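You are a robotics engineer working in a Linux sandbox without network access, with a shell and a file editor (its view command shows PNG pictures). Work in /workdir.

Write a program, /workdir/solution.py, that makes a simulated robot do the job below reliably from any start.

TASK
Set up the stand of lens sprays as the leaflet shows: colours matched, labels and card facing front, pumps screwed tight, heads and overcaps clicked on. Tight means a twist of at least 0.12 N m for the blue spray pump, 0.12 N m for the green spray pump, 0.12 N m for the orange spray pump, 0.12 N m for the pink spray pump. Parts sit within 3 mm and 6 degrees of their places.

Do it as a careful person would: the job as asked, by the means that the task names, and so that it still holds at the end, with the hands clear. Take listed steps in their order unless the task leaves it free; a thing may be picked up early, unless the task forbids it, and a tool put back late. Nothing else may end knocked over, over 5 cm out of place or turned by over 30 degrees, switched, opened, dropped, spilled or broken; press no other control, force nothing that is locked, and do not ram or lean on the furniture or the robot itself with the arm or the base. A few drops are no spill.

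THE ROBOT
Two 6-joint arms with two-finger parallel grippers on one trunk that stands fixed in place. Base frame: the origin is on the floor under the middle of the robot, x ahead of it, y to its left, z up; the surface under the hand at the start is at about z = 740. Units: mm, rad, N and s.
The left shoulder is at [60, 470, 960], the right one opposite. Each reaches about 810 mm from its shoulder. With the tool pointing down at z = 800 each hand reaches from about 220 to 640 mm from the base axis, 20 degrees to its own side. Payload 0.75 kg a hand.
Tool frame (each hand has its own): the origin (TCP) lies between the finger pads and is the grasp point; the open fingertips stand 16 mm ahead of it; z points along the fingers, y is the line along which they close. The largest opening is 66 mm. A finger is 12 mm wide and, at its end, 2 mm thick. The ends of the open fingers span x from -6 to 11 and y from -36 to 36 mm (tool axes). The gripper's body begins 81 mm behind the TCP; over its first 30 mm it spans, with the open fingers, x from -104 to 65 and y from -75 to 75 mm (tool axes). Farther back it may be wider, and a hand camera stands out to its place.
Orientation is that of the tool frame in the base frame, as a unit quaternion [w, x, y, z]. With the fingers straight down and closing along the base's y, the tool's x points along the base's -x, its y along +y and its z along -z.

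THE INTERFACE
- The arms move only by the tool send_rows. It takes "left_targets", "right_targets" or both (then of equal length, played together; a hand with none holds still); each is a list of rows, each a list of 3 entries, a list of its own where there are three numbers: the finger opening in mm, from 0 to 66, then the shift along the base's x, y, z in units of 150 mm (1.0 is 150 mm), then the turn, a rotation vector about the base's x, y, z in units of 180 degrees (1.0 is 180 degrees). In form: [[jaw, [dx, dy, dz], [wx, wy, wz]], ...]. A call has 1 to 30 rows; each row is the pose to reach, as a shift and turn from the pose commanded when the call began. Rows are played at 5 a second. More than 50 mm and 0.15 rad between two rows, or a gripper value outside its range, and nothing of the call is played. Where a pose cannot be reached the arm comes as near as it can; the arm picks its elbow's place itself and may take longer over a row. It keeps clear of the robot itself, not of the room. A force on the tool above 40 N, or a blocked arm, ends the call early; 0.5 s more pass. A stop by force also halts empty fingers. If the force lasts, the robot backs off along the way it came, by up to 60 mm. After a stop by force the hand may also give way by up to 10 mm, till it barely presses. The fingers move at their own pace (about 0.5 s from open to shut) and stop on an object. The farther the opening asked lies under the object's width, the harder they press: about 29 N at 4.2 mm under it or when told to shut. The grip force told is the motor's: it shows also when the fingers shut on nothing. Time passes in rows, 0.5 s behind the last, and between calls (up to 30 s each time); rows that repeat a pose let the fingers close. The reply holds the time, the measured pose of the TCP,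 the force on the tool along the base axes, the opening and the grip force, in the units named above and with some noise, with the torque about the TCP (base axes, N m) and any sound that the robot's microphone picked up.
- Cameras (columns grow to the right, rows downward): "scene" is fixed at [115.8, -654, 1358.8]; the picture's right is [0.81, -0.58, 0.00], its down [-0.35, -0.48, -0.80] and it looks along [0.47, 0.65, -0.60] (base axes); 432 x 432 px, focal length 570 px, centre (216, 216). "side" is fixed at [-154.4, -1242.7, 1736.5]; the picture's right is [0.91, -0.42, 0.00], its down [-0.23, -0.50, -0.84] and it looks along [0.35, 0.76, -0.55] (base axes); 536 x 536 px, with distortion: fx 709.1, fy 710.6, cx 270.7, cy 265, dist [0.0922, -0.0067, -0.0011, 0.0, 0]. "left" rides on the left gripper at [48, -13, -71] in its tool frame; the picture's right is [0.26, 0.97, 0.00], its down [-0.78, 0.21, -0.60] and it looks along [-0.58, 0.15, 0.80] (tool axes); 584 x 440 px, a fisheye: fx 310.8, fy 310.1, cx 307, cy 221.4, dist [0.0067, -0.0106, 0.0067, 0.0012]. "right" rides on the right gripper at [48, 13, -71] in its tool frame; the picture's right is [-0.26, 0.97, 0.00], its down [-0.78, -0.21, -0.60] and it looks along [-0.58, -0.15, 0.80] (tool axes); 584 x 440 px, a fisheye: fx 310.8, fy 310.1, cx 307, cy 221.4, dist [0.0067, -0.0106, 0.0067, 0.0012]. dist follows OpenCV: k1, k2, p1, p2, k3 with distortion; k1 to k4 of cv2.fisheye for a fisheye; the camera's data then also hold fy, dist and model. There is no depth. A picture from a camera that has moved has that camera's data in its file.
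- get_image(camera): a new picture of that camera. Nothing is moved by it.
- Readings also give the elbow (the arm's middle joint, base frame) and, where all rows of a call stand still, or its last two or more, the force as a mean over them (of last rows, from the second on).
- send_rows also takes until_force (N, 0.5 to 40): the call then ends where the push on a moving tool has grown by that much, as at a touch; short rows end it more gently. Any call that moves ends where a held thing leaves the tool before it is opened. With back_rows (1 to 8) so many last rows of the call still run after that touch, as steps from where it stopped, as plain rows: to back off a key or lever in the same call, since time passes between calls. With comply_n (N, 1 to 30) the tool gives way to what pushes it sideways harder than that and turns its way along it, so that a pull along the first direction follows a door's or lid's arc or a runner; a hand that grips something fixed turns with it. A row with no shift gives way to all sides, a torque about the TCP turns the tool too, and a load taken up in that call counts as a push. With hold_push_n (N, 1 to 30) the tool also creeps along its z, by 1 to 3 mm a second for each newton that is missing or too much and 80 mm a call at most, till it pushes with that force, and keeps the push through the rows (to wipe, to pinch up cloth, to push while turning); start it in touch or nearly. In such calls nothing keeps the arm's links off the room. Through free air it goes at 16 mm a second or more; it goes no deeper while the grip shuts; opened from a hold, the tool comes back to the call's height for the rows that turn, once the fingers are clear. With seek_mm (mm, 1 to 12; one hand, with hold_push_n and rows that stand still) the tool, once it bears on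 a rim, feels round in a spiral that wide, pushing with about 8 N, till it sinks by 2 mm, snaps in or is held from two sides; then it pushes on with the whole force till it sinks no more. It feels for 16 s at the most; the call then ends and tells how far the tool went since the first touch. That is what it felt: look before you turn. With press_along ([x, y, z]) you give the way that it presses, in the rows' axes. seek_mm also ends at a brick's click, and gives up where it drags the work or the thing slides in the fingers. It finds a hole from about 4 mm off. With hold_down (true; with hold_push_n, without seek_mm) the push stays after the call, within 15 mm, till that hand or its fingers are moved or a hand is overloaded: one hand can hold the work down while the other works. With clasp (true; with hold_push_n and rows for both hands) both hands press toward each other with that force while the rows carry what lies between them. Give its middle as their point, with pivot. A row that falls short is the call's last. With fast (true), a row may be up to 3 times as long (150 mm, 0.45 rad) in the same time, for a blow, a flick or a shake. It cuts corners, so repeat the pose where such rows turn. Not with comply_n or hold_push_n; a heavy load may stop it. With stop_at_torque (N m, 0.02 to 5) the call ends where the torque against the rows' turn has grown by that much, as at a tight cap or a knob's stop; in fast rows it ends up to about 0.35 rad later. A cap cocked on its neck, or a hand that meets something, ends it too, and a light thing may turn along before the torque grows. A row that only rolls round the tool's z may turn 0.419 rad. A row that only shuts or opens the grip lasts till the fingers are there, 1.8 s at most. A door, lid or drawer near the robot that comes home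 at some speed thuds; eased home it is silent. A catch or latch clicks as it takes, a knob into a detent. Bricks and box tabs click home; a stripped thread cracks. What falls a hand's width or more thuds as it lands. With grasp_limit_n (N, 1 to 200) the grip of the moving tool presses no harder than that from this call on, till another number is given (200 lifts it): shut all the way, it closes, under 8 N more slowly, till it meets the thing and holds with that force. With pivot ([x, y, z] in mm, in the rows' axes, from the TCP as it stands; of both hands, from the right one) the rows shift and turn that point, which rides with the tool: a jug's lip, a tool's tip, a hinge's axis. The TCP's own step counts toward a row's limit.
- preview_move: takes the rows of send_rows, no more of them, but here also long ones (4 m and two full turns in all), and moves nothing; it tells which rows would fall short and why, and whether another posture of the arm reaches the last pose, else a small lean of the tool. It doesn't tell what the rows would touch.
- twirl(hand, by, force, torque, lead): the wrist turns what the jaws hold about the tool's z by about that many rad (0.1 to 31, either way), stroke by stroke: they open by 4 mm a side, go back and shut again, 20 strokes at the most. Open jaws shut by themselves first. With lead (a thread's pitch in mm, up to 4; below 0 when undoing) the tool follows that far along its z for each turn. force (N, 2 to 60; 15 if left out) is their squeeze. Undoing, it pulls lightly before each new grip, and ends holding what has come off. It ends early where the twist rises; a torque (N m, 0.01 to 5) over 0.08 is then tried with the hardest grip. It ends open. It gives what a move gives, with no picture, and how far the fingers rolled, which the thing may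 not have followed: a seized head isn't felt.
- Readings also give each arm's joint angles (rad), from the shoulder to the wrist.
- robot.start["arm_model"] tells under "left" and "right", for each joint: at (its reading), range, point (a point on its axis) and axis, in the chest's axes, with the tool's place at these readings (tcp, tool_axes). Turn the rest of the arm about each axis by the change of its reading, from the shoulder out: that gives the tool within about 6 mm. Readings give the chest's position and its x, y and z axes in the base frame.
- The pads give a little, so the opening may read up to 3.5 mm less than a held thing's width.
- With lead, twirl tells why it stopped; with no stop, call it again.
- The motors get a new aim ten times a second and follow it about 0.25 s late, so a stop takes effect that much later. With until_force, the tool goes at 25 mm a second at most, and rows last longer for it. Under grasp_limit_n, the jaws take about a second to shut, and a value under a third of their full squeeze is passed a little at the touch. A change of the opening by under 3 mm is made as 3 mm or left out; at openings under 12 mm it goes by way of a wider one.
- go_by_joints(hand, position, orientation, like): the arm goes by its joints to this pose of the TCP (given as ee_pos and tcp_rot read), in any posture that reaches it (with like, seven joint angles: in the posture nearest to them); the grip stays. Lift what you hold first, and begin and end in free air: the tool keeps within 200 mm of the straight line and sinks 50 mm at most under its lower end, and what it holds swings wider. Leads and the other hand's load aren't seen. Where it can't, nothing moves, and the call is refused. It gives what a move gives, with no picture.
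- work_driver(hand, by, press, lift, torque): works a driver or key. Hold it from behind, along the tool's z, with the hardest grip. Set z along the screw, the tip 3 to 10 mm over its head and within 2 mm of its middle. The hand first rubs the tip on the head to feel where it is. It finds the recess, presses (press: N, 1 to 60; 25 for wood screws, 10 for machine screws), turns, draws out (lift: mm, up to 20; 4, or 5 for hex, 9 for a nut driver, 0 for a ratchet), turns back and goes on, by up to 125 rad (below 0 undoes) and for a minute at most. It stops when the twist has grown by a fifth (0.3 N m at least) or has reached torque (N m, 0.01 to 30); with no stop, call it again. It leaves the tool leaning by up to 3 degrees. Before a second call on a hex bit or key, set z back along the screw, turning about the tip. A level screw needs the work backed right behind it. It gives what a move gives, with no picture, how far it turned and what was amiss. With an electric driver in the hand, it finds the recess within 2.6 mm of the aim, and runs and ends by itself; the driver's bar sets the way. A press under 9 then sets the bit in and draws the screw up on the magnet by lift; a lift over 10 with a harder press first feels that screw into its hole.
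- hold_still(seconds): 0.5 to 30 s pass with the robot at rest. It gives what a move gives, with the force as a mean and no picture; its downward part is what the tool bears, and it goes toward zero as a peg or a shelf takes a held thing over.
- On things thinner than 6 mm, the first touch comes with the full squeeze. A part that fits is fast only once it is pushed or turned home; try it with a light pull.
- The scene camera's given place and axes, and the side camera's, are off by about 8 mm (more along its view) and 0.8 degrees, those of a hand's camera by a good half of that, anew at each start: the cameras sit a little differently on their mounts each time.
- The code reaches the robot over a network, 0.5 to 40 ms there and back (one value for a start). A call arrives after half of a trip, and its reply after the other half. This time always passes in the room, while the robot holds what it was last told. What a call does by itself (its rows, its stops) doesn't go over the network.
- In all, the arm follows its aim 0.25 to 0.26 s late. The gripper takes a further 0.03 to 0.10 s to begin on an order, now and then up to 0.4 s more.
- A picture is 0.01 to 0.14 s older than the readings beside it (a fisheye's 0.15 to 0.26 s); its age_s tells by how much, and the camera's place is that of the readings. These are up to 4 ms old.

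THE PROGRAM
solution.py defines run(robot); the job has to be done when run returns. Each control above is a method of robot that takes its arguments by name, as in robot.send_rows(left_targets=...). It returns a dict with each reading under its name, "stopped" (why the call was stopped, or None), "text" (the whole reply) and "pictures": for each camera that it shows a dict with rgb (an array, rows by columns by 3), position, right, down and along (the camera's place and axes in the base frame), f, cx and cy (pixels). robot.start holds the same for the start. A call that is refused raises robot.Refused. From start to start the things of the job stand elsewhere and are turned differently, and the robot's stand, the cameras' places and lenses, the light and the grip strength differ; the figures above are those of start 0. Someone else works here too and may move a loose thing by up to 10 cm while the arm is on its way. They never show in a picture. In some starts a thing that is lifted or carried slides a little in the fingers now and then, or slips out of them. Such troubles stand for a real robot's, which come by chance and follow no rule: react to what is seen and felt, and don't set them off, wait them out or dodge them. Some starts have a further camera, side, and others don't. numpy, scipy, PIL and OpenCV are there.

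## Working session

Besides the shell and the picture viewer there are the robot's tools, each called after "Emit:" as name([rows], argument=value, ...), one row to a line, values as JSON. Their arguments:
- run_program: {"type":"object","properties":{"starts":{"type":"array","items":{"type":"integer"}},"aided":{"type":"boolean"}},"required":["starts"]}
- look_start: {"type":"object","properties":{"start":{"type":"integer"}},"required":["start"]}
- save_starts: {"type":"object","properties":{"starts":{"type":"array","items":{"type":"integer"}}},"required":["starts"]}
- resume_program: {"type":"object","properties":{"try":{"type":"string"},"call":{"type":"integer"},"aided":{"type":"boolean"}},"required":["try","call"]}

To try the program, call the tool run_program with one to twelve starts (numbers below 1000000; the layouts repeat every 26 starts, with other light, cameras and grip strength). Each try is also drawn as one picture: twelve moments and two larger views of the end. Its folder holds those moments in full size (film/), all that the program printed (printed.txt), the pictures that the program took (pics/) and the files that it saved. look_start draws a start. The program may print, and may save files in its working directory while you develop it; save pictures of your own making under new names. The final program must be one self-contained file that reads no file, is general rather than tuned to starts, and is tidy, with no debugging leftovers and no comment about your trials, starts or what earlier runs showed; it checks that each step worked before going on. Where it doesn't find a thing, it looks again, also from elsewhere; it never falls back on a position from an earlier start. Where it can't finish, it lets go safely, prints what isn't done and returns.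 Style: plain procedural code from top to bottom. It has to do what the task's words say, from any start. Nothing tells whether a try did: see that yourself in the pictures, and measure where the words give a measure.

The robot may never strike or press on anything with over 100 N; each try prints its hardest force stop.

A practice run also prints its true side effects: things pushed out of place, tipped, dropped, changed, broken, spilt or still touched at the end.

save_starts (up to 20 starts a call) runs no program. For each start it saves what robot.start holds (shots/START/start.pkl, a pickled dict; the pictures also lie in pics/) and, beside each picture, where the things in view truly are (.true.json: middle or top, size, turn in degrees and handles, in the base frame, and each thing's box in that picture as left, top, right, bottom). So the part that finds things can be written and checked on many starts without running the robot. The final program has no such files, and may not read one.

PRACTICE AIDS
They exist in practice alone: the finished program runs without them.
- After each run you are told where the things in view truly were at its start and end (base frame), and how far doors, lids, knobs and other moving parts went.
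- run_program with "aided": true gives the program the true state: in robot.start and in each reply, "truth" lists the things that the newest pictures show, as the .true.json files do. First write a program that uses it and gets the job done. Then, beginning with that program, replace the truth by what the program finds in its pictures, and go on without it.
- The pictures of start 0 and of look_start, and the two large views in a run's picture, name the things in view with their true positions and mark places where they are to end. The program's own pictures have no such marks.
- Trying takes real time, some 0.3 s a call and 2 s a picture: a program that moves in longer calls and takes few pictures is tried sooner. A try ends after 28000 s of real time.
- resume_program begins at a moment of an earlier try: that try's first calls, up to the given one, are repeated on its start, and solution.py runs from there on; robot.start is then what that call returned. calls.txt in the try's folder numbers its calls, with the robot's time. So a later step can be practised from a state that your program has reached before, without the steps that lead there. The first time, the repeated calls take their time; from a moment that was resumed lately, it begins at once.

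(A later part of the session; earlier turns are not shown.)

```bash
cd /workdir && cat src/k_run.py src/g_grasp.py; ls runs/035_start214; ls runs/035_start214/pics | wc -l; ls dev
```

```text
# ---------------------------------------------------------------- the job

STEPS = (("bottle", stand_bottle), ("pump", fit_pump), ("head", click_on), ("cap", click_on))


def set_up(parts, done):
    card, colours = the("card"), ONLY(parts)
    for kind, step in STEPS:
        for _ in range(3):
            for thing in sorted((parts[kind, colour] for colour in colours), key=is_behind_card):
                if name_of(thing) in done:
                    continue
                mark(kind + "_" + thing["colour"])
                if kind == "bottle" and is_behind_card(thing):
                    attempt(bring_forward, thing, 3)
                    mark("brought")
                    if card.get("hand") and not attempt(card_to_holder, card, 3):
                        attempt(card_to_slot, card, 3)
                    mark("returned")
                if attempt(step, thing):
                    done.append(name_of(thing))
        colours = [colour for colour in colours if f"{colour} {kind}" in done]
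        if STOP == kind:
            return
    mark("card")
    if attempt(card_to_slot, card, 8):
        done.append("card")


def give_up(load):
    """Lowers a thing that could not be put anywhere till it bears, and lets it go."""
    hand = load["hand"]
    height = apply(place_of(load), outer_points(load))[:, 2].min() - MAT_TOP + 12
    descend(hand, moved(tool_pose(hand), -height * UP), FINGERTIP, height + 5)
    let_go(load)


def job(robot, parts=None, done=None):
    done = done or []
    try:
        if parts is None:
            take_over(robot)
            parts = find_all(survey())
        STATE["parts"], STATE["done"] = parts, done
        set_up(parts, done)
    except Failed as trouble:
        print(trouble)
    for hand in HANDS:
        try:
            if load_of(hand):
                give_up(load_of(hand))
            park(hand)
        except Failed as trouble:
            print(trouble)
    left = [name for name in [f"{colour} {kind}" for kind, _ in STEPS for colour in COLOURS] + ["card"] if name not in done]
    print("Not done: " + ", ".join(left) if left else "The stand is set up.")
# ---------------------------------------------------------------- choosing grasps
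# A grasp is the tool's pose in the frame of the thing. Where no single grasp serves at both
# ends of a move, the thing is set down on the way and taken anew.

# height on the thing, depth between the fingers, width, step between headings, cost
HOLDS = {"bottle": [(50, 4, 33.5, 90, 0), (48, 18, 33.5, 90, 3), (23, 18, 33.5, 90, 5), (70.5, 10.5, 16.5, 15, 5)],
         "pump": [(9.5, 10, 25, 15, 0), (-22, 11, 3, 90, 12)],
         "head": [(10, 10.5, 13.8, 15, 0), (7, 12.5, 13.8, 90, 20)],
         "cap": [(15, 9, 22, 15, 0)]}
# angles by which the fingers may stand askew to a thing that they cannot reach squarely
ASKEW = {"bottle": (0, -7, 7, -14, 14, -21, 21, -28, 28, -35, 35, -40, 40), "pump": (0, -10, 10, -25, 25, -40, 40, -55, 55),
         "card": (0, -4, 4, -7, 7, -10, -12, -14, -16, -18)}
LIFT = {"bottle": 38, "pump": 72, "head": 22, "cap": 26, "card": 35}


def grasps_for(kind):
    """Grasps with the spots that they hold, their widths, their costs, and the costs of standing far askew.

    A card that is held askew jams in its groove unless the fingers point at its far lower corner.
    """
    found = []
    if kind == "card":
        spots = [(y, 158, np.arange(30, 151, 10)) for y in (0, -60, 60)] + [
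            (102, 158, np.arange(10, 61, 5)), (-102, 158, np.arange(120, 171, 5))]
        for y, z, pitches in spots:
            for pitch in pitches * DEG:
                jam = 80 + 500 * np.abs(pitch - np.arctan2(z, y + np.array([110, -110]))).min()
                for rot in aimed(-90 * DEG, pitch, np.array([0, np.pi])):
                    found.append((pose((0, y, z) - rot @ (PAD + (0, 0, 2)), rot), (0, y, z), 3, abs(y) / 15, jam))
    for height, depth, width, step, cost in HOLDS.get(kind, ()):
        for heading in np.arange(0, 360, step) * DEG:
            for rot in aimed(heading, np.arange(-175, 181, 5 if step == 90 or heading % (np.pi / 2) < 0.01 else 10) * DEG):
                if width > 30 or kind != "bottle" or rot[2, 2] < 0:
                    blind = kind == "head" and rot[0, 0] > -0.55
                    jam = 300 * (kind == "pump" and height > 0)
                    found.append((pose(height * UP - rot @ (PAD + (0, 0, depth)), rot), height * UP, width, cost + 4 * blind, jam))
    return [np.array(column) for column in zip(*found)]


def backed_off(tools, share=1.0):
    """Where the open hand waits before it closes in on a grasp."""
    return moved(tools, share * (14 * UP - 30 * tools[..., :3, 2]))


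def is_flipped(tools):
    """Whether the camera is above the fingers, where a held thing hides what is under it."""
    return tools[..., 2, 0] > 0.3


def posture_cost(hand, tools, kind):
    """How awkward tool poses are for taking or setting down; infinite where they can't be had."""
    steep = np.arcsin(np.clip(-tools[..., 2, 2], -1, 1)) / DEG
    fair = (np.abs(tools[..., 2, 1]) < 0.12) & (steep > 28) | (kind == "card")
    room = np.min([joint_room(hand, t) for t in (tools[fair], moved(tools[fair], LIFT[kind] * UP), backed_off(tools[fair]))], 0)
    cost = np.full(fair.shape, np.inf)
    straight = np.maximum(1 - (solve_joints(hand, tools[fair])[:, 2] - JOINT_LOW[2]) / 0.7, 0)
    cost[fair] = np.where(room > 0, 3 * np.maximum(1 - room / 0.3, 0) ** 2 + 4 * straight ** 2 + 10 * straight ** 6, np.inf)
    return cost + ((steep - 58) / (40 if kind == "card" else 18)) ** 2 + 3 * is_flipped(tools)


def crowding_cost(hand, tools, widths, thing, at_rest):
    """The cost of coming near to other things on the way in and out of grasps."""
    cost = np.zeros(len(tools))
    for width in np.unique(widths):
        own = tools[widths == width]
        ways = np.concatenate([own, backed_off(own, 0.4), backed_off(own)])
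        gap = clearance(hand, ways, min(width + (32 if at_rest is None else 12), 66), () if at_rest else (thing,), False,
                        not (at_rest and thing.get("hand")))
        gap = np.minimum(gap.reshape(3, -1).min(0), clearance(hand, moved(own, LIFT[thing["kind"]] * UP), width, (thing,), False, True))
        gap -= 4 * (thing["kind"] == "card")
        cost[widths == width] = np.where(gap > -2, 2 * np.maximum(1 - gap / 4, 0) + 30 * np.maximum(0.5 - gap, 0), np.inf)
    return cost


def resting(kind, place, rot):
    """The pose of a thing that rests, turned so, with its middle over a place."""
    parts = SHAPES[kind]
    low = min((part["corners"] @ rot.T)[:, 2].min() for part in parts)
    return pose(np.asarray(place) - (rot @ parts[0]["middle"]) * (1, 1, 0) - low * UP, rot)


def free_spots(thing, count=6):
    """Places on the mat with room around them."""
    grid = np.array([(x, y, 0) for x in np.arange(-160, 70, 15) for y in np.arange(-250, 251, 15)], float)
    spots = apply(STATE["things"]["mat", None]["pose"], grid)
    room = gaps(spots + 12 * UP, 0, (thing, STATE["things"]["mat", None]), 90.0)
    merit, chosen = room - 0.12 * np.abs(spots[:, 1]) - 0.1 * np.abs(spots[:, 0] - 400), []
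    merit[room < (45 if thing["kind"] == "bottle" else 28)] = -np.inf
    while len(chosen) < count and merit.max() > -np.inf:
        chosen.append(spots[merit.argmax()])
        merit[norm(spots - chosen[-1]) < 75] = -np.inf
    return chosen


def is_upright(thing):
    return place_of(thing)[2, 2] > 0.9


def turned(frame, step):
    """A pose turned about its own z in all steps of so many degrees."""
    return list(frame @ pose(rot=turn(2, np.arange(0, 360, step) * DEG)))


def way_stations(thing):
    """Poses in which a thing may be set down on the mat on its way."""
    kind, stations = thing["kind"], []
    rots = [] if kind == "pump" else [np.eye(3)]
    if kind == "pump" or not is_upright(thing):
        rots += list(turn(1, np.pi / 2) @ turn(2, np.arange(4) * np.pi / 2))
    for spot in free_spots(thing):
        stations += [resting(kind, spot, turn(2, yaw) @ rot) for rot in rots for yaw in np.arange(0, 360, 30) * DEG]
    return stations


def plan_move(thing, goals, stations=(), hands=HANDS, makeshift=0.0):
    """The first leg of the best way to a goal; all goals but the first cost a makeshift's price on top."""
    kind, frame = thing["kind"], place_of(thing)
    sunk = (resting(kind, on_furniture(middle_of(thing)[None])[0], frame[:3, :3]) - frame)[2, 3]
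    frame = moved(frame, sunk * (0 < sunk < 8) * UP)
    askew = np.array((0,) if thing.get("hand") else ASKEW.get(kind, (0,))) * DEG
    first, last = len(askew), len(askew) + len(goals)
    grasps, spots, widths, extra, jam = grasps_for(kind)
    poses = np.array([frame] * first + list(goals) + list(stations))
    tools = poses[:, None] @ grasps
    axes = tools[0, :, :3, 0] if kind == "card" else UP[None]
    tools[:first] = pose(apply(frame, spots), np.array([spin(angle * axes) for angle in askew])) @ moved(tools[0], -apply(frame, spots))
    cost = np.hstack([posture_cost(hand, tools, kind) + extra / 2 + (0 if hand in hands and not load_of(hand) else np.inf) for hand in HANDS])
    cost[:first] += 36 * np.abs(askew)[:, None] + np.outer(np.maximum(np.abs(askew) - 4 * DEG, 0), np.tile(jam, 2))
    cost[first:last] += 15 * np.tile(is_flipped(tools[first:last]), 2) * (kind in SEATS)
    checked = np.zeros(len(poses), bool)
    while True:
        onward = np.full(len(poses), np.inf)
        onward[first], onward[first + 1:last] = 0, makeshift
        for _ in range(4):
            by_grasp = (cost + onward[:, None]).min(0)
            onward[last:] = (cost[last:] + by_grasp).min(1) + 7
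        if not np.isfinite((cost[:first] + by_grasp).min()):
            return None
        rows, columns = [(cost[:first] + by_grasp).min(1).argmin()], []
        while not first <= rows[-1] < last:
            columns.append((cost[rows[-1]] + by_grasp).argmin())
            rows.append((cost[:, columns[-1]] + onward).argmin())
        if checked[rows].all():
            break
        for row in np.array(rows)[~checked[rows]]:
            checked[row] = True
            for hand, own in zip(HANDS, np.split(cost[row], 2)):
                fair = np.isfinite(own)
                own[fair] += crowding_cost(hand, tools[row, fair], widths[fair], thing, None if 0 < row < first else row == 0)
    number, k = divmod(columns[0], len(grasps))
    STATE["dbg"] = [(HANDS[c // len(grasps)], spots[c % len(grasps)][2 - (kind == "card")], [(np.round(np.array([np.arctan2(t[1, 2], t[0, 2]), np.arcsin(-t[2, 2])]) / DEG).tolist(), "F" * int(t[2, 0] > .3), round(float(cost[r, c]), 1)) for r in rows[i:i + 2] for t in [tools[r, c % len(grasps)]]]) for i, c in enumerate(columns)], round(askew[rows[0]] / DEG)
    return {"hand": HANDS[number], "grasp": grasps[k], "spot": spots[k], "width": widths[k], "askew": askew[rows[0]],
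            "take": inverse(frame) @ tools[rows[0], k], "goal": poses[rows[1]], "last": rows[1] < last}


calls.txt
film
film.png
pics
printed.txt
solution.py
898
al0.py
al1.py
al2.py
al3.py
al4.py
al5.py
calls.py
cardgrip.py
cardplan.py
clicks.py
common.py
cs.py
dbg.py
dims.py
drop.py
droptest.py
dups.py
e1.py
e10.py
e11.py
e12.py
e2.py
e3.py
e4.py
e5.py
e6.py
e7.py
e8.py
e9.py
est.py
fake.py
fault.py
final.py
findtest.py
fitf.py
fitk.py
fitk2.py
gates.py
heldall.py
heldtest.py
hs.py
hy.py
j.py
k.py
lg.sh
lib.py
names.py
ov.py
pics.py
plantest.py
prof.py
rel.py
save.py
saved.py
sfm.py
sidetest.py
solution_031.py
solution_033.py
solution_035.py
stop.py
stopc.py
stuck.py
sub.py
tidyv.py
tops.py
tp.py
trace.py
```

View /workdir/runs/035_start214/film.png

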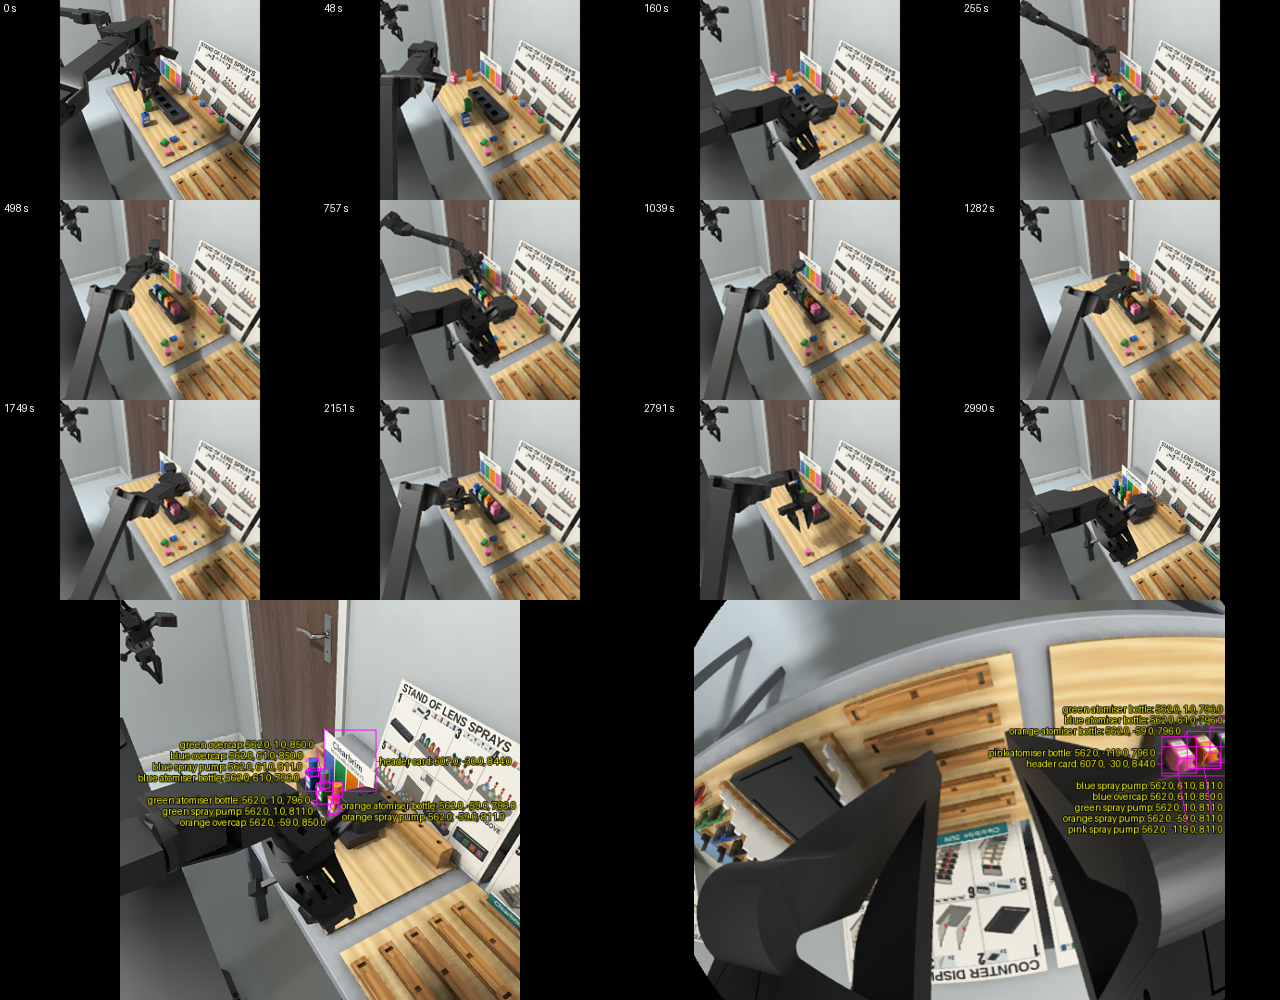

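```bash
cd /workdir && cat dev/tp.py dev/tidyv.py dev/lib.py; head -c 1500 runs/035_start214/calls.txt; wc -l runs/035_start214/calls.txt; cat src/h_find.py
```

```text
# tidy-run pictures: python3 dev/tp.py RUN from to [crop]
import sys,glob,cv2,numpy as np,os
run=sys.argv[1]; a,b=int(sys.argv[2]),int(sys.argv[3])
calls=[int(l.split()[0]) for l in open(f'/workdir/runs/{run}/calls.txt') if 'get_image' in l]
pics=sorted([f for f in glob.glob(f'/workdir/runs/{run}/pics/*.png') if not os.path.basename(f).startswith('000_')],key=lambda f:int(os.path.basename(f).split('_')[0]))
print(len(calls),len(pics))
ims=[]
sc=float(sys.argv[4]) if len(sys.argv)>4 else .7
for c,f in zip(calls,pics):
    if a<=c<=b:
        im=cv2.imread(f)[::-1,::-1]
        if len(sys.argv)>5:
            x0,y0,x1,y1=map(int,sys.argv[5].split(',')); im=im[y0:y1,x0:x1]
        im=cv2.resize(im,None,fx=sc,fy=sc,interpolation=cv2.INTER_AREA if sc<1 else cv2.INTER_CUBIC).copy()
        cv2.putText(im,f'{c} '+os.path.basename(f)[:-4],(3,14),0,.5,(0,255,255)); ims.append(im)
cols=max(1,1300//ims[0].shape[1]); h,w=ims[0].shape[:2]
W=np.zeros((h*((len(ims)+cols-1)//cols),w*cols,3),np.uint8)
for k,i in enumerate(ims): W[h*(k//cols):h*(k//cols+1),w*(k%cols):w*(k%cols+1)]=i
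cv2.imwrite('/tmp/m.png',W)
import json,os,copy
def tidy_views(run):
    """views of a tidy run, calibrated from its survey; keyed by call number"""
    calls=[int(l.split()[0]) for l in open(f'/workdir/runs/{run}/calls.txt') if 'get_image' in l]
    pics=sorted([f for f in glob.glob(f'/workdir/runs/{run}/pics/*.png') if not os.path.basename(f).startswith('000_')],key=lambda f:int(os.path.basename(f).split('_')[0]))
    ref,_=load('032_start6'); M={h:[v for v in ref if v['hand']==h][0]['mount'] for h in HANDS}
    STATE.update(things={},lens={},offset={h:np.zeros(6) for h in HANDS},mount={h:np.zeros(6) for h in HANDS})
    F=dict(zip(calls,pics))
    def get(c,jaw=66):
        f=F[c]; h='left' if 'left' in os.path.basename(f) else 'right'; p=json.load(open(f[:-3]+'json'))
        l,_,r=np.linalg.svd(np.array([p['right'],p['down'],p['along']]).T)
        tool=pose(p['position'],l@r)@inverse(M[h]); q=solve_joints(h,tool)
        v=dict(hand=h,rgb=np.ascontiguousarray(cv2.imread(f)[...,::-1]),q=q,slip=tool[:3,3]-forward(h,q)[:3,3],mount=M[h],focal=np.array([p['f'],p['fy']]),middle=np.array([p['cx'],p['cy']]),dist=np.array(p['dist']),hands={h:(tool,jaw)})
        place_view(v,STATE['offset'][h],STATE['mount'][h]); return v
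    S=[get(c) for c in calls[:22]]
    for h in HANDS: find_mount(h,[v for v in S if v['hand']==h])
    for v in S: place_view(v,STATE['offset'][v['hand']],STATE['mount'][v['hand']])
    calibrate(S); find_kit(S)
    return get
def furnish(heads=()):
    T=STATE['things']
    for c in COLOURS:
        for k,b,s in (('bottle',('stand',None),POCKETS[c]),('pump',('bottle',c),SEATS['pump']),('head',('pump',c),SEATS['head'])):
            if k!='head' or c in heads:
                T[k,c]=dict(kind=k,colour=c,pose=np.eye(4),sure=True); seat_on(T[k,c],T[b],pose(s))
import pickle,time,sys,glob
exec(''.join(open(f).read() for f in sorted(glob.glob('/workdir/src/[a-y]_*.py'))))
np.set_printoptions(precision=2,suppress=True,linewidth=170)
def grid(ims,cols,out='/tmp/m.png'):
    h=max(i.shape[0] for i in ims);w=max(i.shape[1] for i in ims)
    W=np.zeros((h*((len(ims)+cols-1)//cols),w*cols,3),np.uint8)
    for k,i in enumerate(ims): W[h*(k//cols):h*(k//cols)+i.shape[0],w*(k%cols):w*(k%cols)+i.shape[1]]=i
    cv2.imwrite(out,W[...,::-1])
def crop(v,centre,half,size=300,pts=(),gamma=1.0,text=None):
    s=size/(2*half); c=np.asarray(centre,float)
    M=np.array([[-s,0,size/2+s*c[0]],[0,-s,size/2+s*c[1]]])
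    im=cv2.warpAffine(v['rgb'],M,(size,size),flags=cv2.INTER_CUBIC)
    if gamma!=1: im=((im/255.)**gamma*255).astype(np.uint8)
    for P,col in pts:
        for p in np.reshape(P,(-1,2)): cv2.circle(im,tuple(np.round((M@[*p,1])*8).astype(int)),8,col,-1,shift=3)
    if text: cv2.putText(im,str(text),(2,12),0,0.45,(255,255,0))
    return im
class Lazy(dict):
    def __missing__(s,k):
        if k!='rgb': raise KeyError(k)
        s[k]=cv2.imdecode(s['jpg'],1); return s[k]
def load(run):
    V,S,truth=pickle.load(open(f'/workdir/runs/{run}/views.pkl','rb'))
    STATE.update(S); STATE['things']={}
    if V is None:
        V=sum([pickle.load(open(f,'rb')) for f in sorted(glob.glob(f'/workdir/runs/{run}/v0*.pkl'))],[])
        V=[Lazy(v) for v in V]
        for v in V: v.pop('rgb')
    for v in V:
        if 'hands' not in v: v['hands']={v['hand']:(v['tool'],v['jaw'])}
    if run[:3]>='023':
        for v in V[:22]: place_view(v,STATE['offset'][v['hand']],STATE['mount'][v['hand']])
    return V,truth
exec(open('/workdir/dev/common.py').read())
def show(v,thing,half=None,size=300,gamma=1.0,text=None,edges=True):
    fr=place_of(thing,v); pts=[]; parts=SHAPES[thing['kind']]
    for p in parts:
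        P,px,n=outline(v,thing,p,fr)
        if len(P): pts.append((px,(255,255,255)))
    allp=project(v,apply(fr,np.vstack([p['corners'] for p in parts if p['paint']])))
    c=(allp.min(0)+allp.max(0))/2
    return crop(v,c,half or np.ptp(allp,axis=0).max()*.7+4,size,pts if edges else (),gamma,text)
def plane_view(v,origin,ex,ey,half,res,step,gamma=.8):
    hx,hy=half
    U,W=np.meshgrid(np.arange(-hx,hx,res),np.arange(-hy,hy,res))
    P=origin+U[...,None]*np.asarray(ex,float)-W[...,None]*np.asarray(ey,float)
    im=cv2.remap(v['rgb'],project(v,P).astype(np.float32),None,cv2.INTER_CUBIC); im=((im/255.)**gamma*255).astype(np.uint8); o=im.copy()
    for g in np.arange(-(hx//step)*step,hx,step): x=int(round((g+hx)/res)); cv2.line(o,(x,0),(x,9999),(255,255,255) if g else (255,0,0),1)
    for g in np.arange(-(hy//step)*step,hy,step): x=int(round((g+hy)/res)); cv2.line(o,(0,x),(9999,x),(255,255,255) if g else (255,0,0),1)
    return cv2.addWeighted(im,.65,o,.35,0)
def side_view(v,origin,half,res,step,gamma=.8):
    d=unit((origin-v['eye'][:3,3])*(1,1,0)); return plane_view(v,origin,np.cross(d,UP),UP,half,res,step,gamma)
def overlay(v,keys,scale=1.0,gamma=.8):
    STATE['things']=v['things']; im=cv2.resize(v['rgb'],None,fx=scale,fy=scale,interpolation=cv2.INTER_CUBIC if scale>1 else cv2.INTER_AREA); im=((im/255.)**gamma*255).astype(np.uint8)
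    for k,t in v['things'].items():
        if k in keys or k[0] in keys:
            for p in SHAPES[t['kind']]:
                for px in outline(v,t,p,place_of(t,v))[1]: cv2.circle(im,tuple(np.round((px+.5)*scale*8-4).astype(int)),6,(255,0,0),-1,shift=3)
    return np.ascontiguousarray(im[::-1,::-1])
def at_mark(run,name):
    n,s=pickle.load(open(f'/workdir/runs/{run}/marks.pkl','rb'))[name]; STATE.update(s); return STATE['things']
def note(*a): print(*a)
def mark(*a): pass
def at_call(run,n,things):
    import ast
    T=pickle.load(open(f'/workdir/runs/{run}/texts.pkl','rb')); r={}
    for name,t in T[:n]:
        for l in t.split('\n'):
            k,_,v=l.partition(': ')
            if k.startswith(('left_','right_')):
                try: r[k]=ast.literal_eval(v)
                except Exception: pass
    STATE['reading']=r; STATE['things']=things
1 0.8 s go_by_joints
2 1.5 s go_by_joints
3 3.7 s send_rows
4 6.2 s send_rows
5 6.2 s get_image
6 8.6 s send_rows
7 8.6 s get_image
8 11.0 s send_rows
9 11.0 s get_image
10 13.2 s send_rows
11 13.2 s get_image
12 14.8 s send_rows
13 14.8 s get_image
14 17.0 s send_rows
15 17.0 s get_image
16 18.8 s send_rows
17 18.8 s get_image
18 21.0 s send_rows
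19 21.0 s get_image
20 24.6 s send_rows
21 24.6 s get_image
22 27.6 s send_rows
23 27.6 s get_image
24 29.7 s send_rows
25 29.8 s get_image
26 32.0 s send_rows
27 33.6 s send_rows
28 33.6 s get_image
29 36.2 s send_rows
30 36.2 s get_image
31 38.6 s send_rows
32 38.6 s get_image
33 40.8 s send_rows
34 40.8 s get_image
35 42.4 s send_rows
36 42.4 s get_image
37 44.4 s send_rows
38 44.4 s get_image
39 46.2 s send_rows
40 46.2 s get_image
41 48.4 s send_rows
42 48.4 s get_image
43 52.0 s send_rows
44 52.0 s get_image
45 55.0 s send_rows
46 55.0 s get_image
47 57.1 s send_rows
48 57.2 s get_image
49 89.1 s send_rows
50 94.5 s send_rows
51 94.5 s get_image
52 95.8 s send_rows
53 95.8 s get_image
54 97.2 s send_rows
55 97.2 s get_image
56 98.6 s send_rows
57 99.3 s send_rows
58 100.0 s send_rows
59 100.8 s send_rows
60 103.1 s send_rows
61 104.7 s send_rows
62 105.6 s send_rows
63 106.5 s send_rows
64 107.4 s send_rows
65 108.4 s send_rows
66 109.3 s send_rows
67 110.2 s send_rows
68 111.2 s send_rows
69 111.2 s get_image
70 114.6 s send_rows
71 117.2 s send_rows
72 118.3 s send_rows
73 118.3 s get_image
74 120.4 s send_rows
75 125.5 s se2409 runs/035_start214/calls.txt


# ---------------------------------------------------------------- finding things
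# Colour votes from all pictures give likely places; there each way of resting is tried against
# the colours and then the edges. Label, nozzle and opening tell which way round a thing is.

MAT_TOP = 749.0
SEEN = {"bottle": 0.18, "pump": 0.18, "head": 0.27, "cap": 0.28}
# tilts in which a thing may rest, each with the number of headings that differ
RESTS = {"bottle": [(0, 6), (90, 24), (68, 24), (112, 24)], "pump": [(0, 1), (90, 24), (126, 24)],
         "head": [(0, 1), (90, 12)], "cap": [(0, 1), (90, 12)]}
SURVEY = [(300, 330, 950, 0, 100, 0), (420, 340, 940, -35, 80, 25), (490, 210, 970, -35, 55, -25),
          (470, 60, 960, -15, 60, 35), (400, -30, 960, -45, 70, 0), (370, 30, 930, -30, 95, -25),
          (290, 130, 1010, 5, 75, 20), (270, 0, 930, -15, 105, 40), (400, 170, 930, -5, 85, -50),
          (330, 230, 910, -30, 60, 0), (430, 270, 1010, 0, 95, 0)]


def lattice(*axes):
    return np.stack(np.meshgrid(*axes, indexing="ij"), -1).reshape(-1, len(axes)).astype(float)


def ring(radius, count=12):
    return radius * turn(2, np.arange(count) * 2 * np.pi / count)[:, :, 0]


# points on a mark, points beside it, the way it faces, and the least contrast of a white mark (below 0: of a dark hollow)
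LABEL = (lattice([-16.7], [-9, -3, 3, 9], [27, 33, 49, 56]), lattice([-16.7], [-9, 0, 9], [14, 19]), FRONT, 0.36)
NOZZLE = (lattice([-6.8], [-0.8, 0, 0.8], [8.7, 9.5, 10.3]),
          np.array([(-5.4, -3.9, 9), (-6.4, 4, 9), (-5.4, -3.9, 7), (-6.4, 4, 7), (-6.6, 0, 4.5)]), FRONT, 0.2)
SOCKET = (ring(1.1), ring(4.3), -UP, -0.3)
MOUTH = (np.vstack([ring(3.3), ring(6), ring(8.3)]), ring(10.5), -UP, -0.3)
MARKS = {"bottle": [LABEL], "pump": [], "head": [SOCKET, NOZZLE], "cap": [MOUTH]}


def name_of(thing):
    return " ".join(filter(None, (thing["colour"], thing["kind"])))


def middle_of(thing):
    return apply(place_of(thing), SHAPES[thing["kind"]][0]["middle"])


def has_heading(thing):
    return thing["kind"] not in ("pump", "cap") or abs(place_of(thing)[2, 2]) < 0.9


def survey():
    """Takes pictures from many postures and calibrates arms and cameras with them."""
    views = []
    for hand in HANDS:
        park(OTHER[hand])
        side, own = -SIDE[hand], []
        for x, y, z, heading, pitch, roll in SURVEY:
            travel(hand, pose((x, side * y - 30 * (side < 0), z), aimed(side * heading * DEG, pitch * DEG, side * roll * DEG)))
            own.append(look(hand))
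        find_mount(hand, own)
        views += own
    for view in views:
        place_view(view, STATE["offset"][view["hand"]], STATE["mount"][view["hand"]])
    calibrate(views)
    return views


def on_furniture(points):
    """The places on table, mat, stand or rack that lie under points."""
    floor = np.full(len(points), -np.inf)
    for kind in FIXED:
        frame = STATE["things"][kind, None]["pose"]
        for part in SHAPES[kind]:
            local = apply(inverse(frame), points) * (1, 1, 0) + part["middle"] * UP
            inside = (local @ part["planes"][:, :3].T + part["planes"][:, 3]).max(1) < 0
            floor[inside] = np.maximum(floor[inside], frame[2, 3] + part["corners"][:, 2].max())
    return np.c_[points[:, :2], floor]


def painted(view, points, paint):
    pixels = project(view, points)
    return likeness(sample(view["rgb"], pixels), paint) * in_picture(view, pixels)


def votes(views, points, paint):
    """The share of the pictures with a clear sight of each point that show a paint there."""
    shown = np.array([in_picture(view, project(view, points)) & in_sight(view, points, paint=paint) for view in views])
    return (shown * [painted(view, points, paint) for view in views]).sum(0) / (shown.sum(0) + 0.15 * len(views) ** 0.7)


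def best_views(thing, views, count=7):
    """The nearest pictures that show most of a thing."""
    points, merits = outer_points(thing), []
    for view in views:
        own = apply(place_of(thing, view), points)
        share = (in_picture(view, project(view, own), 4) & in_sight(view, own, [thing])).mean()
        merits.append(share ** 2 / norm(own.mean(0) - view["eye"][:3, 3]) * (share > 0.3))
    return [views[k] for k in np.argsort(merits)[::-1][:count] if merits[k] > 0]


def colour_match(thing, views, frames=None):
    """For poses of a thing: the share of it that shows in its colour, and that of its surroundings."""
    parts = [part for part in SHAPES[thing["kind"]] if part["paint"] == "own"]
    points = np.vstack([part["corners"][::5] for part in parts])
    middle, half = (points.min(0) + points.max(0)) / 2, np.ptp(points, axis=0) / 2
    shells = [middle + (points - middle) * (1 + grow / half) for grow in (-1.8, 3.5)]
    sums = np.zeros((2, 1 if frames is None else len(frames), 2))
    for view in views:
        own = place_of(thing, view)[None] if frames is None else frames
        for total, shell in zip(sums, shells):
            world = apply(own, shell).reshape(-1, 3)
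            shown = in_picture(view, project(view, world))
            if len(own) == 1:
                shown &= in_sight(view, world, [thing], paint=thing["colour"])
            total += np.stack([painted(view, world, thing["colour"]) * shown, shown], 1).reshape(len(own), -1, 2).sum(1)
    return sums[..., 0] / (sums[..., 1] + 0.15 * len(points))


def mark_shown(thing, mark, views, frame):
    """How strongly the pictures speak for (above 0) or against a thing's mark being where a pose has it."""
    total, (on, beside, facing, least) = 0.0, mark
    for view in views:
        world, sight = apply(frame, np.vstack([on, beside])), view["eye"][:3, 3] - apply(frame, on.mean(0))
        weight = np.clip(unit(sight) @ frame[:3, :3] @ facing - 0.15, 0, 0.45) * min(700 / norm(sight), 4)
        if weight and in_picture(view, project(view, world)).all() and in_sight(view, world, [thing]).all():
            rgb = sample(view["rgb"], project(view, world)) + 12.0
            inner, outer = np.split(np.log(rgb.min(1)) if least > 0 else -np.log(rgb.max(1)), [len(on)])
            contrast = (inner.mean() if least > 0 else np.percentile(inner, 80)) - np.median(outer)
            total += weight * np.clip((contrast - abs(least)) / 0.22, -1, 1.5)
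    return total


def orient(thing, views):
    """Turns a thing the way round that its marks show; returns the way to look from if that is in doubt."""
    middle = SHAPES[thing["kind"]][0]["middle"]
    for mark in MARKS[thing["kind"]]:
        if mark is NOZZLE and not is_upright(thing):
            break
        rots = turn(0, np.array([0, np.pi])) if mark[3] < 0 else turn(2, np.arange(0, 360, 90 if mark is LABEL else 10) * DEG)
        frames = thing["pose"] @ pose(middle - rots @ middle, rots)
        shown = np.array([mark_shown(thing, mark, views, frame) for frame in frames])
        facings, best = frames[:, :3, :3] @ mark[2], shown.argmax()
        rivals = np.where(facings @ facings[best] < 0.6, shown, -np.inf)
        thing["pose"] = frames[best]
        STATE["dbg"] = (shown[best], rivals.max())
        if shown[best] - rivals.max() < 1 or shown[best] < (0.5 if mark is NOZZLE else -0.5):
            unsure = (shown > shown[best] - 1) & (facings[:, 2] > -0.5)
            return facings[np.argmax(np.where(unsure, -np.abs(shown) - 0.2 * facings[:, 0], -np.inf))]
    return None


def resting_turns(kind, raised, handled):
    """The ways in which a thing may stand or lie; one that was handled may have fallen and lean."""
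    yaws = turn(2, np.arange(0, 360, 15) * DEG)
    ways = RESTS[kind][:1] if kind == "pump" and raised else RESTS[kind][int(kind == "pump"):None if handled else 2]
    return np.vstack([yaws[:count] @ turn(1, -tilt * DEG) for tilt, count in ways])


def likely_spots(kind, colour, views, height):
    """The middles of the patches on the furniture over which most pictures show a colour at a height."""
    grid = lattice(np.arange(-225, 285, 3.5), np.arange(-330, 325, 3.5), [0])
    behind_leaflet = (grid[:, 0] > 200) & (grid[:, 1] < 65)
    grid = on_furniture(apply(the("mat")["pose"], grid[~behind_leaflet]))
    grid = grid[grid[:, 2] < MAT_TOP + (40 if kind == "bottle" else 70)]
    grid = grid[np.argsort(-sum(painted(view, grid + height * UP, colour) for view in views))[:2500]]
    score, spots = votes(views, grid + height * UP, colour), []
    while len(spots) < 15 and score.max() > 0.35:
        peak = grid[score.argmax()]
        near = (norm(grid - peak) < 45) & (score > 0.6 * score.max()) & (grid[:, 2] == peak[2])
        blob = connected_components(norm(grid[near, None] - grid[near]) < 6)[1]
        spots.append(grid[near][blob == blob[score[near].argmax()]].mean(0))
        score[norm(grid - peak) < 22] = 0
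    return spots


def likely_poses(kind, colour, views, handled):
    """For each way of resting, the poses that match the colours best, with the pictures that show them."""
    tried = [[], [], [], []]
    for spot in likely_spots(kind, colour, views, 17 if handled and kind == "bottle" else 5):
        raised = spot[2] > MAT_TOP + 40
        frames = np.array([pose(spot, rot) if kind == "pump" and raised else resting(kind, spot, rot)
                           for rot in resting_turns(kind, raised, handled)])
        thing = {"kind": kind, "colour": colour, "pose": frames[0]}
        seen = best_views(thing, views, 5)
        shifts = lattice([-2, -1, 0, 1, 2], [-2, -1, 0, 1, 2], [0]) * (5 if kind == "bottle" else 2.5)
        trials = moved(frames[:, None], shifts).reshape(-1, 4, 4)
        inner, outer = colour_match(thing, seen, trials)
        merit = (inner - 0.6 * outer) * (0.8 if raised != (kind == "pump") else 1)
        if kind == "pump" and not raised and seen:
            tube = apply(trials, lattice([0], [0], np.arange(-45, -4, 5))).reshape(-1, 3)
            merit += 0.6 * inner * np.mean([painted(view, tube, "white") for view in seen], 0).reshape(len(trials), -1).mean(1)
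        ways = np.digitize(trials[:, 0 if kind == "head" else 2, 2], (-0.6, 0.6) if kind == "head" else (-0.2, 0.2))
        for way, poses in enumerate(tried):
            own = np.where(np.where(trials[:, 2, 2] > 0.9, 3, ways) == way, merit, -1)
            poses += [(own.max(), trials[own.argmax()], seen)] * int(own.max() > 0.2)
    return [trial[1:] for poses in tried for trial in sorted(poses, key=lambda trial: -trial[0])[:3]]


def judge(thing, views, leaning, doubt):
    """Fits a loose thing to pictures; returns its merit, whether that is enough, and its pose."""
    lying = not is_upright(thing)
    yaw = 0.5 if lying and thing["kind"] == "head" else 0.2 * has_heading(thing)
    edges = fit(thing, views, [4, 4, 4, 0.15, 0.15, yaw] if leaning else [4, 4, 1.5, 0, 0, yaw]) - doubt * lying - 0.1 * leaning
    inner, outer = colour_match(thing, views)[:, 0]
    STATE["dbg"] = sorted(STATE["dbg"] + [np.array([edges + inner - 0.6 * outer, edges, inner, outer])], key=lambda f: -f[0])[:2]
    return edges + inner - 0.6 * outer, edges > 0.2 and inner > 0.55 and edges + inner > 0.9, thing["pose"]


def find(sought, views):
    """Looks for a loose thing in pictures; tells whether it is found. Pumps and heads mostly stand."""
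    kind, colour, handled, found = sought["kind"], sought["colour"], "home" in sought, []
    doubt = {"pump": 0.06 if handled else 0.12, "head": 0.12 if handled else 0.3}.get(kind, 0)
    known = STATE["things"].pop((kind, colour), None) and handled and not sought.get("base")
    STATE["dbg"] = []
    starts = [(sought["pose"], best_views(sought, views, 5))] if known else []
    for frame, seen in starts + likely_poses(kind, colour, views, handled) if views else ():
        thing = {"kind": kind, "colour": colour, "pose": frame}
        found.append(judge(thing, seen, False, doubt))
        if handled and kind == "bottle" and not is_upright(thing):
            for leaning in (False, True, True):
                thing["pose"] = thing["pose"] @ pose(2 * SHAPES[kind][0]["middle"], turn(0, np.pi))
                found.append(judge(thing, seen, leaning, doubt))
    _, good, frame = max(found, key=lambda trial: trial[0], default=(0, False, None))
    if good:
        STATE["things"][kind, colour] = sought
        sought.update(pose=frame, hand=None, base=None)
    return good


def view_of(points, things=(), earlier=(), toward=None, away=150):
    """A list of one picture of points by the free hand that is better placed for it, or of none."""
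    views = []
    for hand in sorted(HANDS, key=lambda hand: norm(shoulder(hand) - points[0])):
        if not views and not load_of(hand):
            make_room(hand)
            views = watch(hand, points, things, earlier, toward, away)
    return views


def search(thing, views):
    """Looks over ever more of the table, outward from where a thing was thought to be, till it is found."""
    spots = on_furniture(apply(the("mat")["pose"], lattice(np.arange(-200, 270, 30), np.arange(-300, 301, 30), [0])))
    spots = spots[spots[:, 2] < MAT_TOP + 70] + 10 * UP
    spots = spots[gaps(spots, 0) > 0]
    spots = spots[np.argsort(norm(spots - middle_of(thing)))]
    for _ in range(25):
        for view in views:
            spots = spots[~(in_picture(view, project(view, spots), 20) & in_sight(view, spots) & (norm(spots - view["eye"][:3, 3]) < 400))]
        if not len(spots):
            break
        new, spots = view_of(spots[:1], toward=UP, away=250), spots[1:]
        views += new
        if new and find(thing, views):
            return
    raise Failed(f"the {name_of(thing)} is not found")


def is_still_there(thing):
    """Looks from up to three sides whether a thing sits on its base, as it was left or loosely over its seat."""
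    views, spray, base = [], [part for part in STATE["things"].values() if part["colour"] == thing["colour"]], thing["base"]
    place = POCKETS[thing["colour"]] if thing["kind"] == "bottle" else SEATS[thing["kind"]] + 3 * UP
    seats = (thing["seat"], inverse(base["pose"]) @ seated(base, place))
    for _ in range(3):
        views += view_of(middle_of(thing)[None], spray, views, away=180)
        for seat in seats:
            seat_on(thing, base, seat)
            if fit_resting(thing, views[-1:], 3, 3) > SEEN[thing["kind"]] + 0.03:
                return True
        seat_on(thing, base, seats[0])
    return False


def fit_card(card, views, frames):
    """Measures where the card stands, starting from each of some poses."""
    trials = []
    for frame in frames:
        for search in (([2, 2, 2, 0.02, 0.03, 0.005], 5), ([3, 6, 6, 0.05, 0.06, 0.005], 20)):
            card["pose"] = frame
            trials.append((fit(card, views, *search) * (0.9 if trials else 1), card["pose"]))
    quality, card["pose"] = max(trials, key=lambda trial: trial[0])
    note("card fit", np.array([trial[0] for trial in trials]))
    return quality


def find_card(card):
    """Looks for the card in the holder and in the stand, first where it was nearer."""
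    frames = [the("holder")["pose"] @ pose(GROOVE), the("stand")["pose"] @ pose(SLOT)]
    for frame in sorted(frames, key=lambda frame: norm((frame - card["pose"])[:3, 3])):
        before, views = card["pose"], []
        for side in (-0.6, 0.6):
            views += view_of(apply(frame, [110 * UP, 160 * UP]), [card], views, (-1, side, 0.7), 270)
        if fit_card(card, views, [frame, moved(frame, 9 * UP)]) > 0.25:
            return
        card["pose"] = before
    raise Failed("the card is not found")


def inspect(thing):
    """Makes sure by fresh pictures where a thing is and which way round."""
    thing["sure"] = bool(thing.get("base")) and is_still_there(thing)
    if thing["sure"]:
        STATE["things"][thing["kind"], thing["colour"]] = thing
        return
    views, toward = [], None
    for _ in range(5):
        views += view_of(middle_of(thing)[None], [thing], views, toward, 150 if views else 220)
        if not find(thing, views):
            search(thing, views)
        toward, asked = orient(thing, views), toward
        note("inspect", name_of(thing), middle_of(thing), thing["pose"][:3, 0], thing["pose"][2, 2], toward, STATE["dbg"])
        thing["sure"] = toward is None
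        if (thing["sure"] or (asked is not None and toward @ asked > 0.9)) and len(best_views(thing, views)) > 1:
            break
    fit_resting(thing, best_views(thing, views), 2)


def find_stand(stand, views):
    """Looks for the dark block that is the stand; tells whether it is found."""
    STATE["things"].pop(("stand", None), None)
    xs, ys = np.arange(330, 740, 5), np.arange(-330, 330, 5)
    dark = votes(views, lattice(xs, ys, [MAT_TOP + 30]), "dark").reshape(len(xs), len(ys)).astype(np.float32)
    STATE["things"]["stand", None], before, trials = stand, stand["pose"], []
    for yaw in np.arange(-45, 46, 3) * DEG:
        local = np.abs(lattice(np.arange(-160, 161, 5), np.arange(-170, 171, 5), [0]) @ turn(2, yaw))[:, :2] - (45, 135)
        inside, around = local.max(1) < 0, np.abs(local.max(1) - 18) < 12
        match = cv2.filter2D(dark, -1, (inside / inside.sum() - around / around.sum()).reshape(65, -1))
        i, j = np.unravel_index(match.argmax(), match.shape)
        trials.append((match.max(), xs[i], ys[j], yaw))
    match, x, y, yaw = max(trials)
    put(stand, pose((x, y, before[2, 3]), turn(2, yaw)))
    if match > 0.25 and fit(stand, best_views(stand, views, 10), [6, 6, 2, 0, 0, 0.04], 12) > 0.15:
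        return True
    put(stand, before)
    return False


def check_stand():
    """Looks whether the stand is where it was, and finds it anew if not."""
    stand, views = the("stand"), []
    for side in (0, -1, 1):
        views += view_of(middle_of(stand)[None] + 20 * UP, [stand] + riders(stand), toward=(-0.5, 0.7 * side, 1), away=270)
        if not views or fit_resting(stand, views, 4, 2) > 0.25:
            return
    find_stand(stand, views)


def find_kit(views):
    """Finds the stand, and with it the mat and the fixtures; then the card in its holder."""
    stand = {"kind": "stand", "colour": None, "pose": pose(MAT_TOP * UP)}
    if not find_stand(stand, views):
        raise Failed("the stand is not found")
    STATE["things"].update({(kind, None): dict(stand, kind=kind) for kind in FIXED})
    card = {"kind": "card", "colour": None, "pose": stand["pose"] @ pose(GROOVE)}
    card["sure"] = fit(card, best_views(card, views, 8), [4, 4, 2, 0, 0.05, 0.02]) > 0.2
    STATE["things"]["card", None] = card


def find_all(views):
    """Finds the kit and its parts; a part that is not found is first sought where its kind is kept."""
    find_kit(views)
    kept = {"bottle": GROOVE + (70, 0, 0), "pump": (115, -165, 56), "cap": (-110, -220, 0), "head": (0, -220, 0)}
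    parts = {(kind, colour): {"kind": kind, "colour": colour, "pose": the("mat")["pose"] @ pose(place), "sure": False}
             for kind, place in kept.items() for colour in COLOURS}
    for thing in [thing for thing in parts.values() if find(thing, views)]:
        seen = best_views(thing, views)
        thing["sure"] = orient(thing, views) is None and len(seen) > 2
        fit(thing, seen, [2, 2, 1.5, 0, 0, 0.1 * has_heading(thing)], 4)
    for key, thing in parts.items():
        if key not in STATE["things"]:
            attempt(inspect, thing, 1)
    return parts
```

```bash
cd /workdir && awk '$2>1850 && $2<2450 && $4=="get_image" {printf "%s(%d) ", $1, $2}' runs/035_start214/calls.txt; echo; ls runs/035_start214/pics | sed -n '600,610p'; cat dev/hy.py dev/hs.py | head -80
```

```text
1514(1850) 1516(1852) 1532(1874) 1541(1891) 1552(1909) 1564(1928) 1573(1945) 1582(1961) 1595(1981) 1608(2001) 1618(2018) 1631(2038) 1647(2055) 1665(2077) 1667(2078) 1669(2083) 1672(2089) 1674(2093) 1676(2097) 1678(2099) 1681(2103) 1683(2106) 1686(2113) 1688(2118) 1690(2124) 1692(2126) 1694(2127) 1704(2137) 1708(2145) 1721(2158) 1724(2167) 1726(2168) 1728(2170) 1739(2181) 1742(2184) 1745(2191) 1746(2191) 1747(2192) 1760(2202) 1761(2203) 1774(2212) 1775(2213) 1786(2234) 1788(2236) 1791(2249) 1793(2250) 1795(2252) 1806(2263) 1810(2268) 1822(2280) 1824(2282) 1826(2283) 1828(2285) 1842(2298) 1845(2301) 1848(2307) 1849(2307) 1850(2308) 1862(2318) 1863(2318) 1875(2327) 1876(2327) 1887(2348) 1889(2350) 1891(2355) 1893(2356) 1895(2358) 1908(2370) 1912(2375) 1915(2380) 1916(2381) 1917(2381) 1929(2391) 1930(2392) 1931(2392) 1935(2396) 1946(2416) 1948(2418) 1950(2423) 1952(2425) 1954(2426) 1964(2436) 1967(2439) 1970(2446) 1971(2446) 1972(2446) 
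2359_left.png
2365_right.json
2365_right.png
2366_left.json
2366_left.png
2371_right.json
2371_right.png
2373_right.json
2373_right.png
2375_right.json
2375_right.png
exec(open('/workdir/dev/lib.py').read())
for d in sorted(sum([glob.glob(f'/workdir/runs/{r}_*') for r in sys.argv[1:]],[])):
    run=d.split('/')[-1]; V,tr=load(run); o=[]
    for c in COLOURS:
        last=None
        for i,v in enumerate(V):
            t=v['things'].get(('head',c))
            if t and t.get('hand') and t.get('ready') and v['hand']==t['hand']: last=i
        if last is None: continue
        v=V[last]; t=v['things']['head',c]; st=v['things']['stand',None]['pose']
        est=rotvec(place_of(t,v)[:3,:3])[2]/DEG; sy=rotvec(st[:3,:3])[2]/DEG
        hd=v['hands'][t['hand']][0][:3,2]; hd=np.arctan2(hd[1],hd[0])/DEG
        def ty(i):
            for j in range(i,min(i+6,len(V))):
                for x in V[j]['truth'] or []:
                    if x['name']==c+' spray head': return x['yaw']+90
            return np.nan
        o.append('%s v%d g%4.0f e%5.1f t%5.1f f%5.1f%s'%(c[0],last,hd-est,est-sy,ty(last)-sy,ty(last+3)-sy,'*' if abs(ty(last+3)-sy)>5 else ' '))
    print(run[:3],run[9:].ljust(3),' | '.join(o))
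import sys,glob,re
for run in sys.argv[2:]:
  for d in sorted(glob.glob(f'/workdir/runs/{run}_*')):
    cur=None; out={}
    for l in open(d+'/log.txt'):
        m=re.search(r'MARK (\w+?)_(\w+)',l)
        if m and m[1] not in('held','screw'): cur=m[2] if m[1]==sys.argv[1] else None
        if not cur: continue
        o=out.setdefault(cur,[])
        f=lambda s:[float(x) for x in s.split()]
        if m:=re.search(r'MISS \w+ \w+ \[(.*?)\] (\S+)',l): v=f(m[1]); o.append('m%.1f@%.1f'%((v[0]**2+v[1]**2)**.5,float(m[2])))
        elif m:=re.search(r'(DOWN|PRESSED) \w+ \w+ \[(.*?)\]',l): v=f(m[2]); o.append(m[1][0]+'%.1f@%.1f'%((v[0]**2+v[1]**2)**.5,v[2]))
        elif m:=re.search(r'RUB (\d+)',l): o.append('RUB'+m[1])
        elif 'snap' in l: o.append('SNAP')
        elif ' TOP ' in l: o.append('TOP')
        elif '>>>>' in l: o.append('!!')
    for c,o in out.items(): print(d.split('t')[-1],c[0],' '.join(o)[:200])
```

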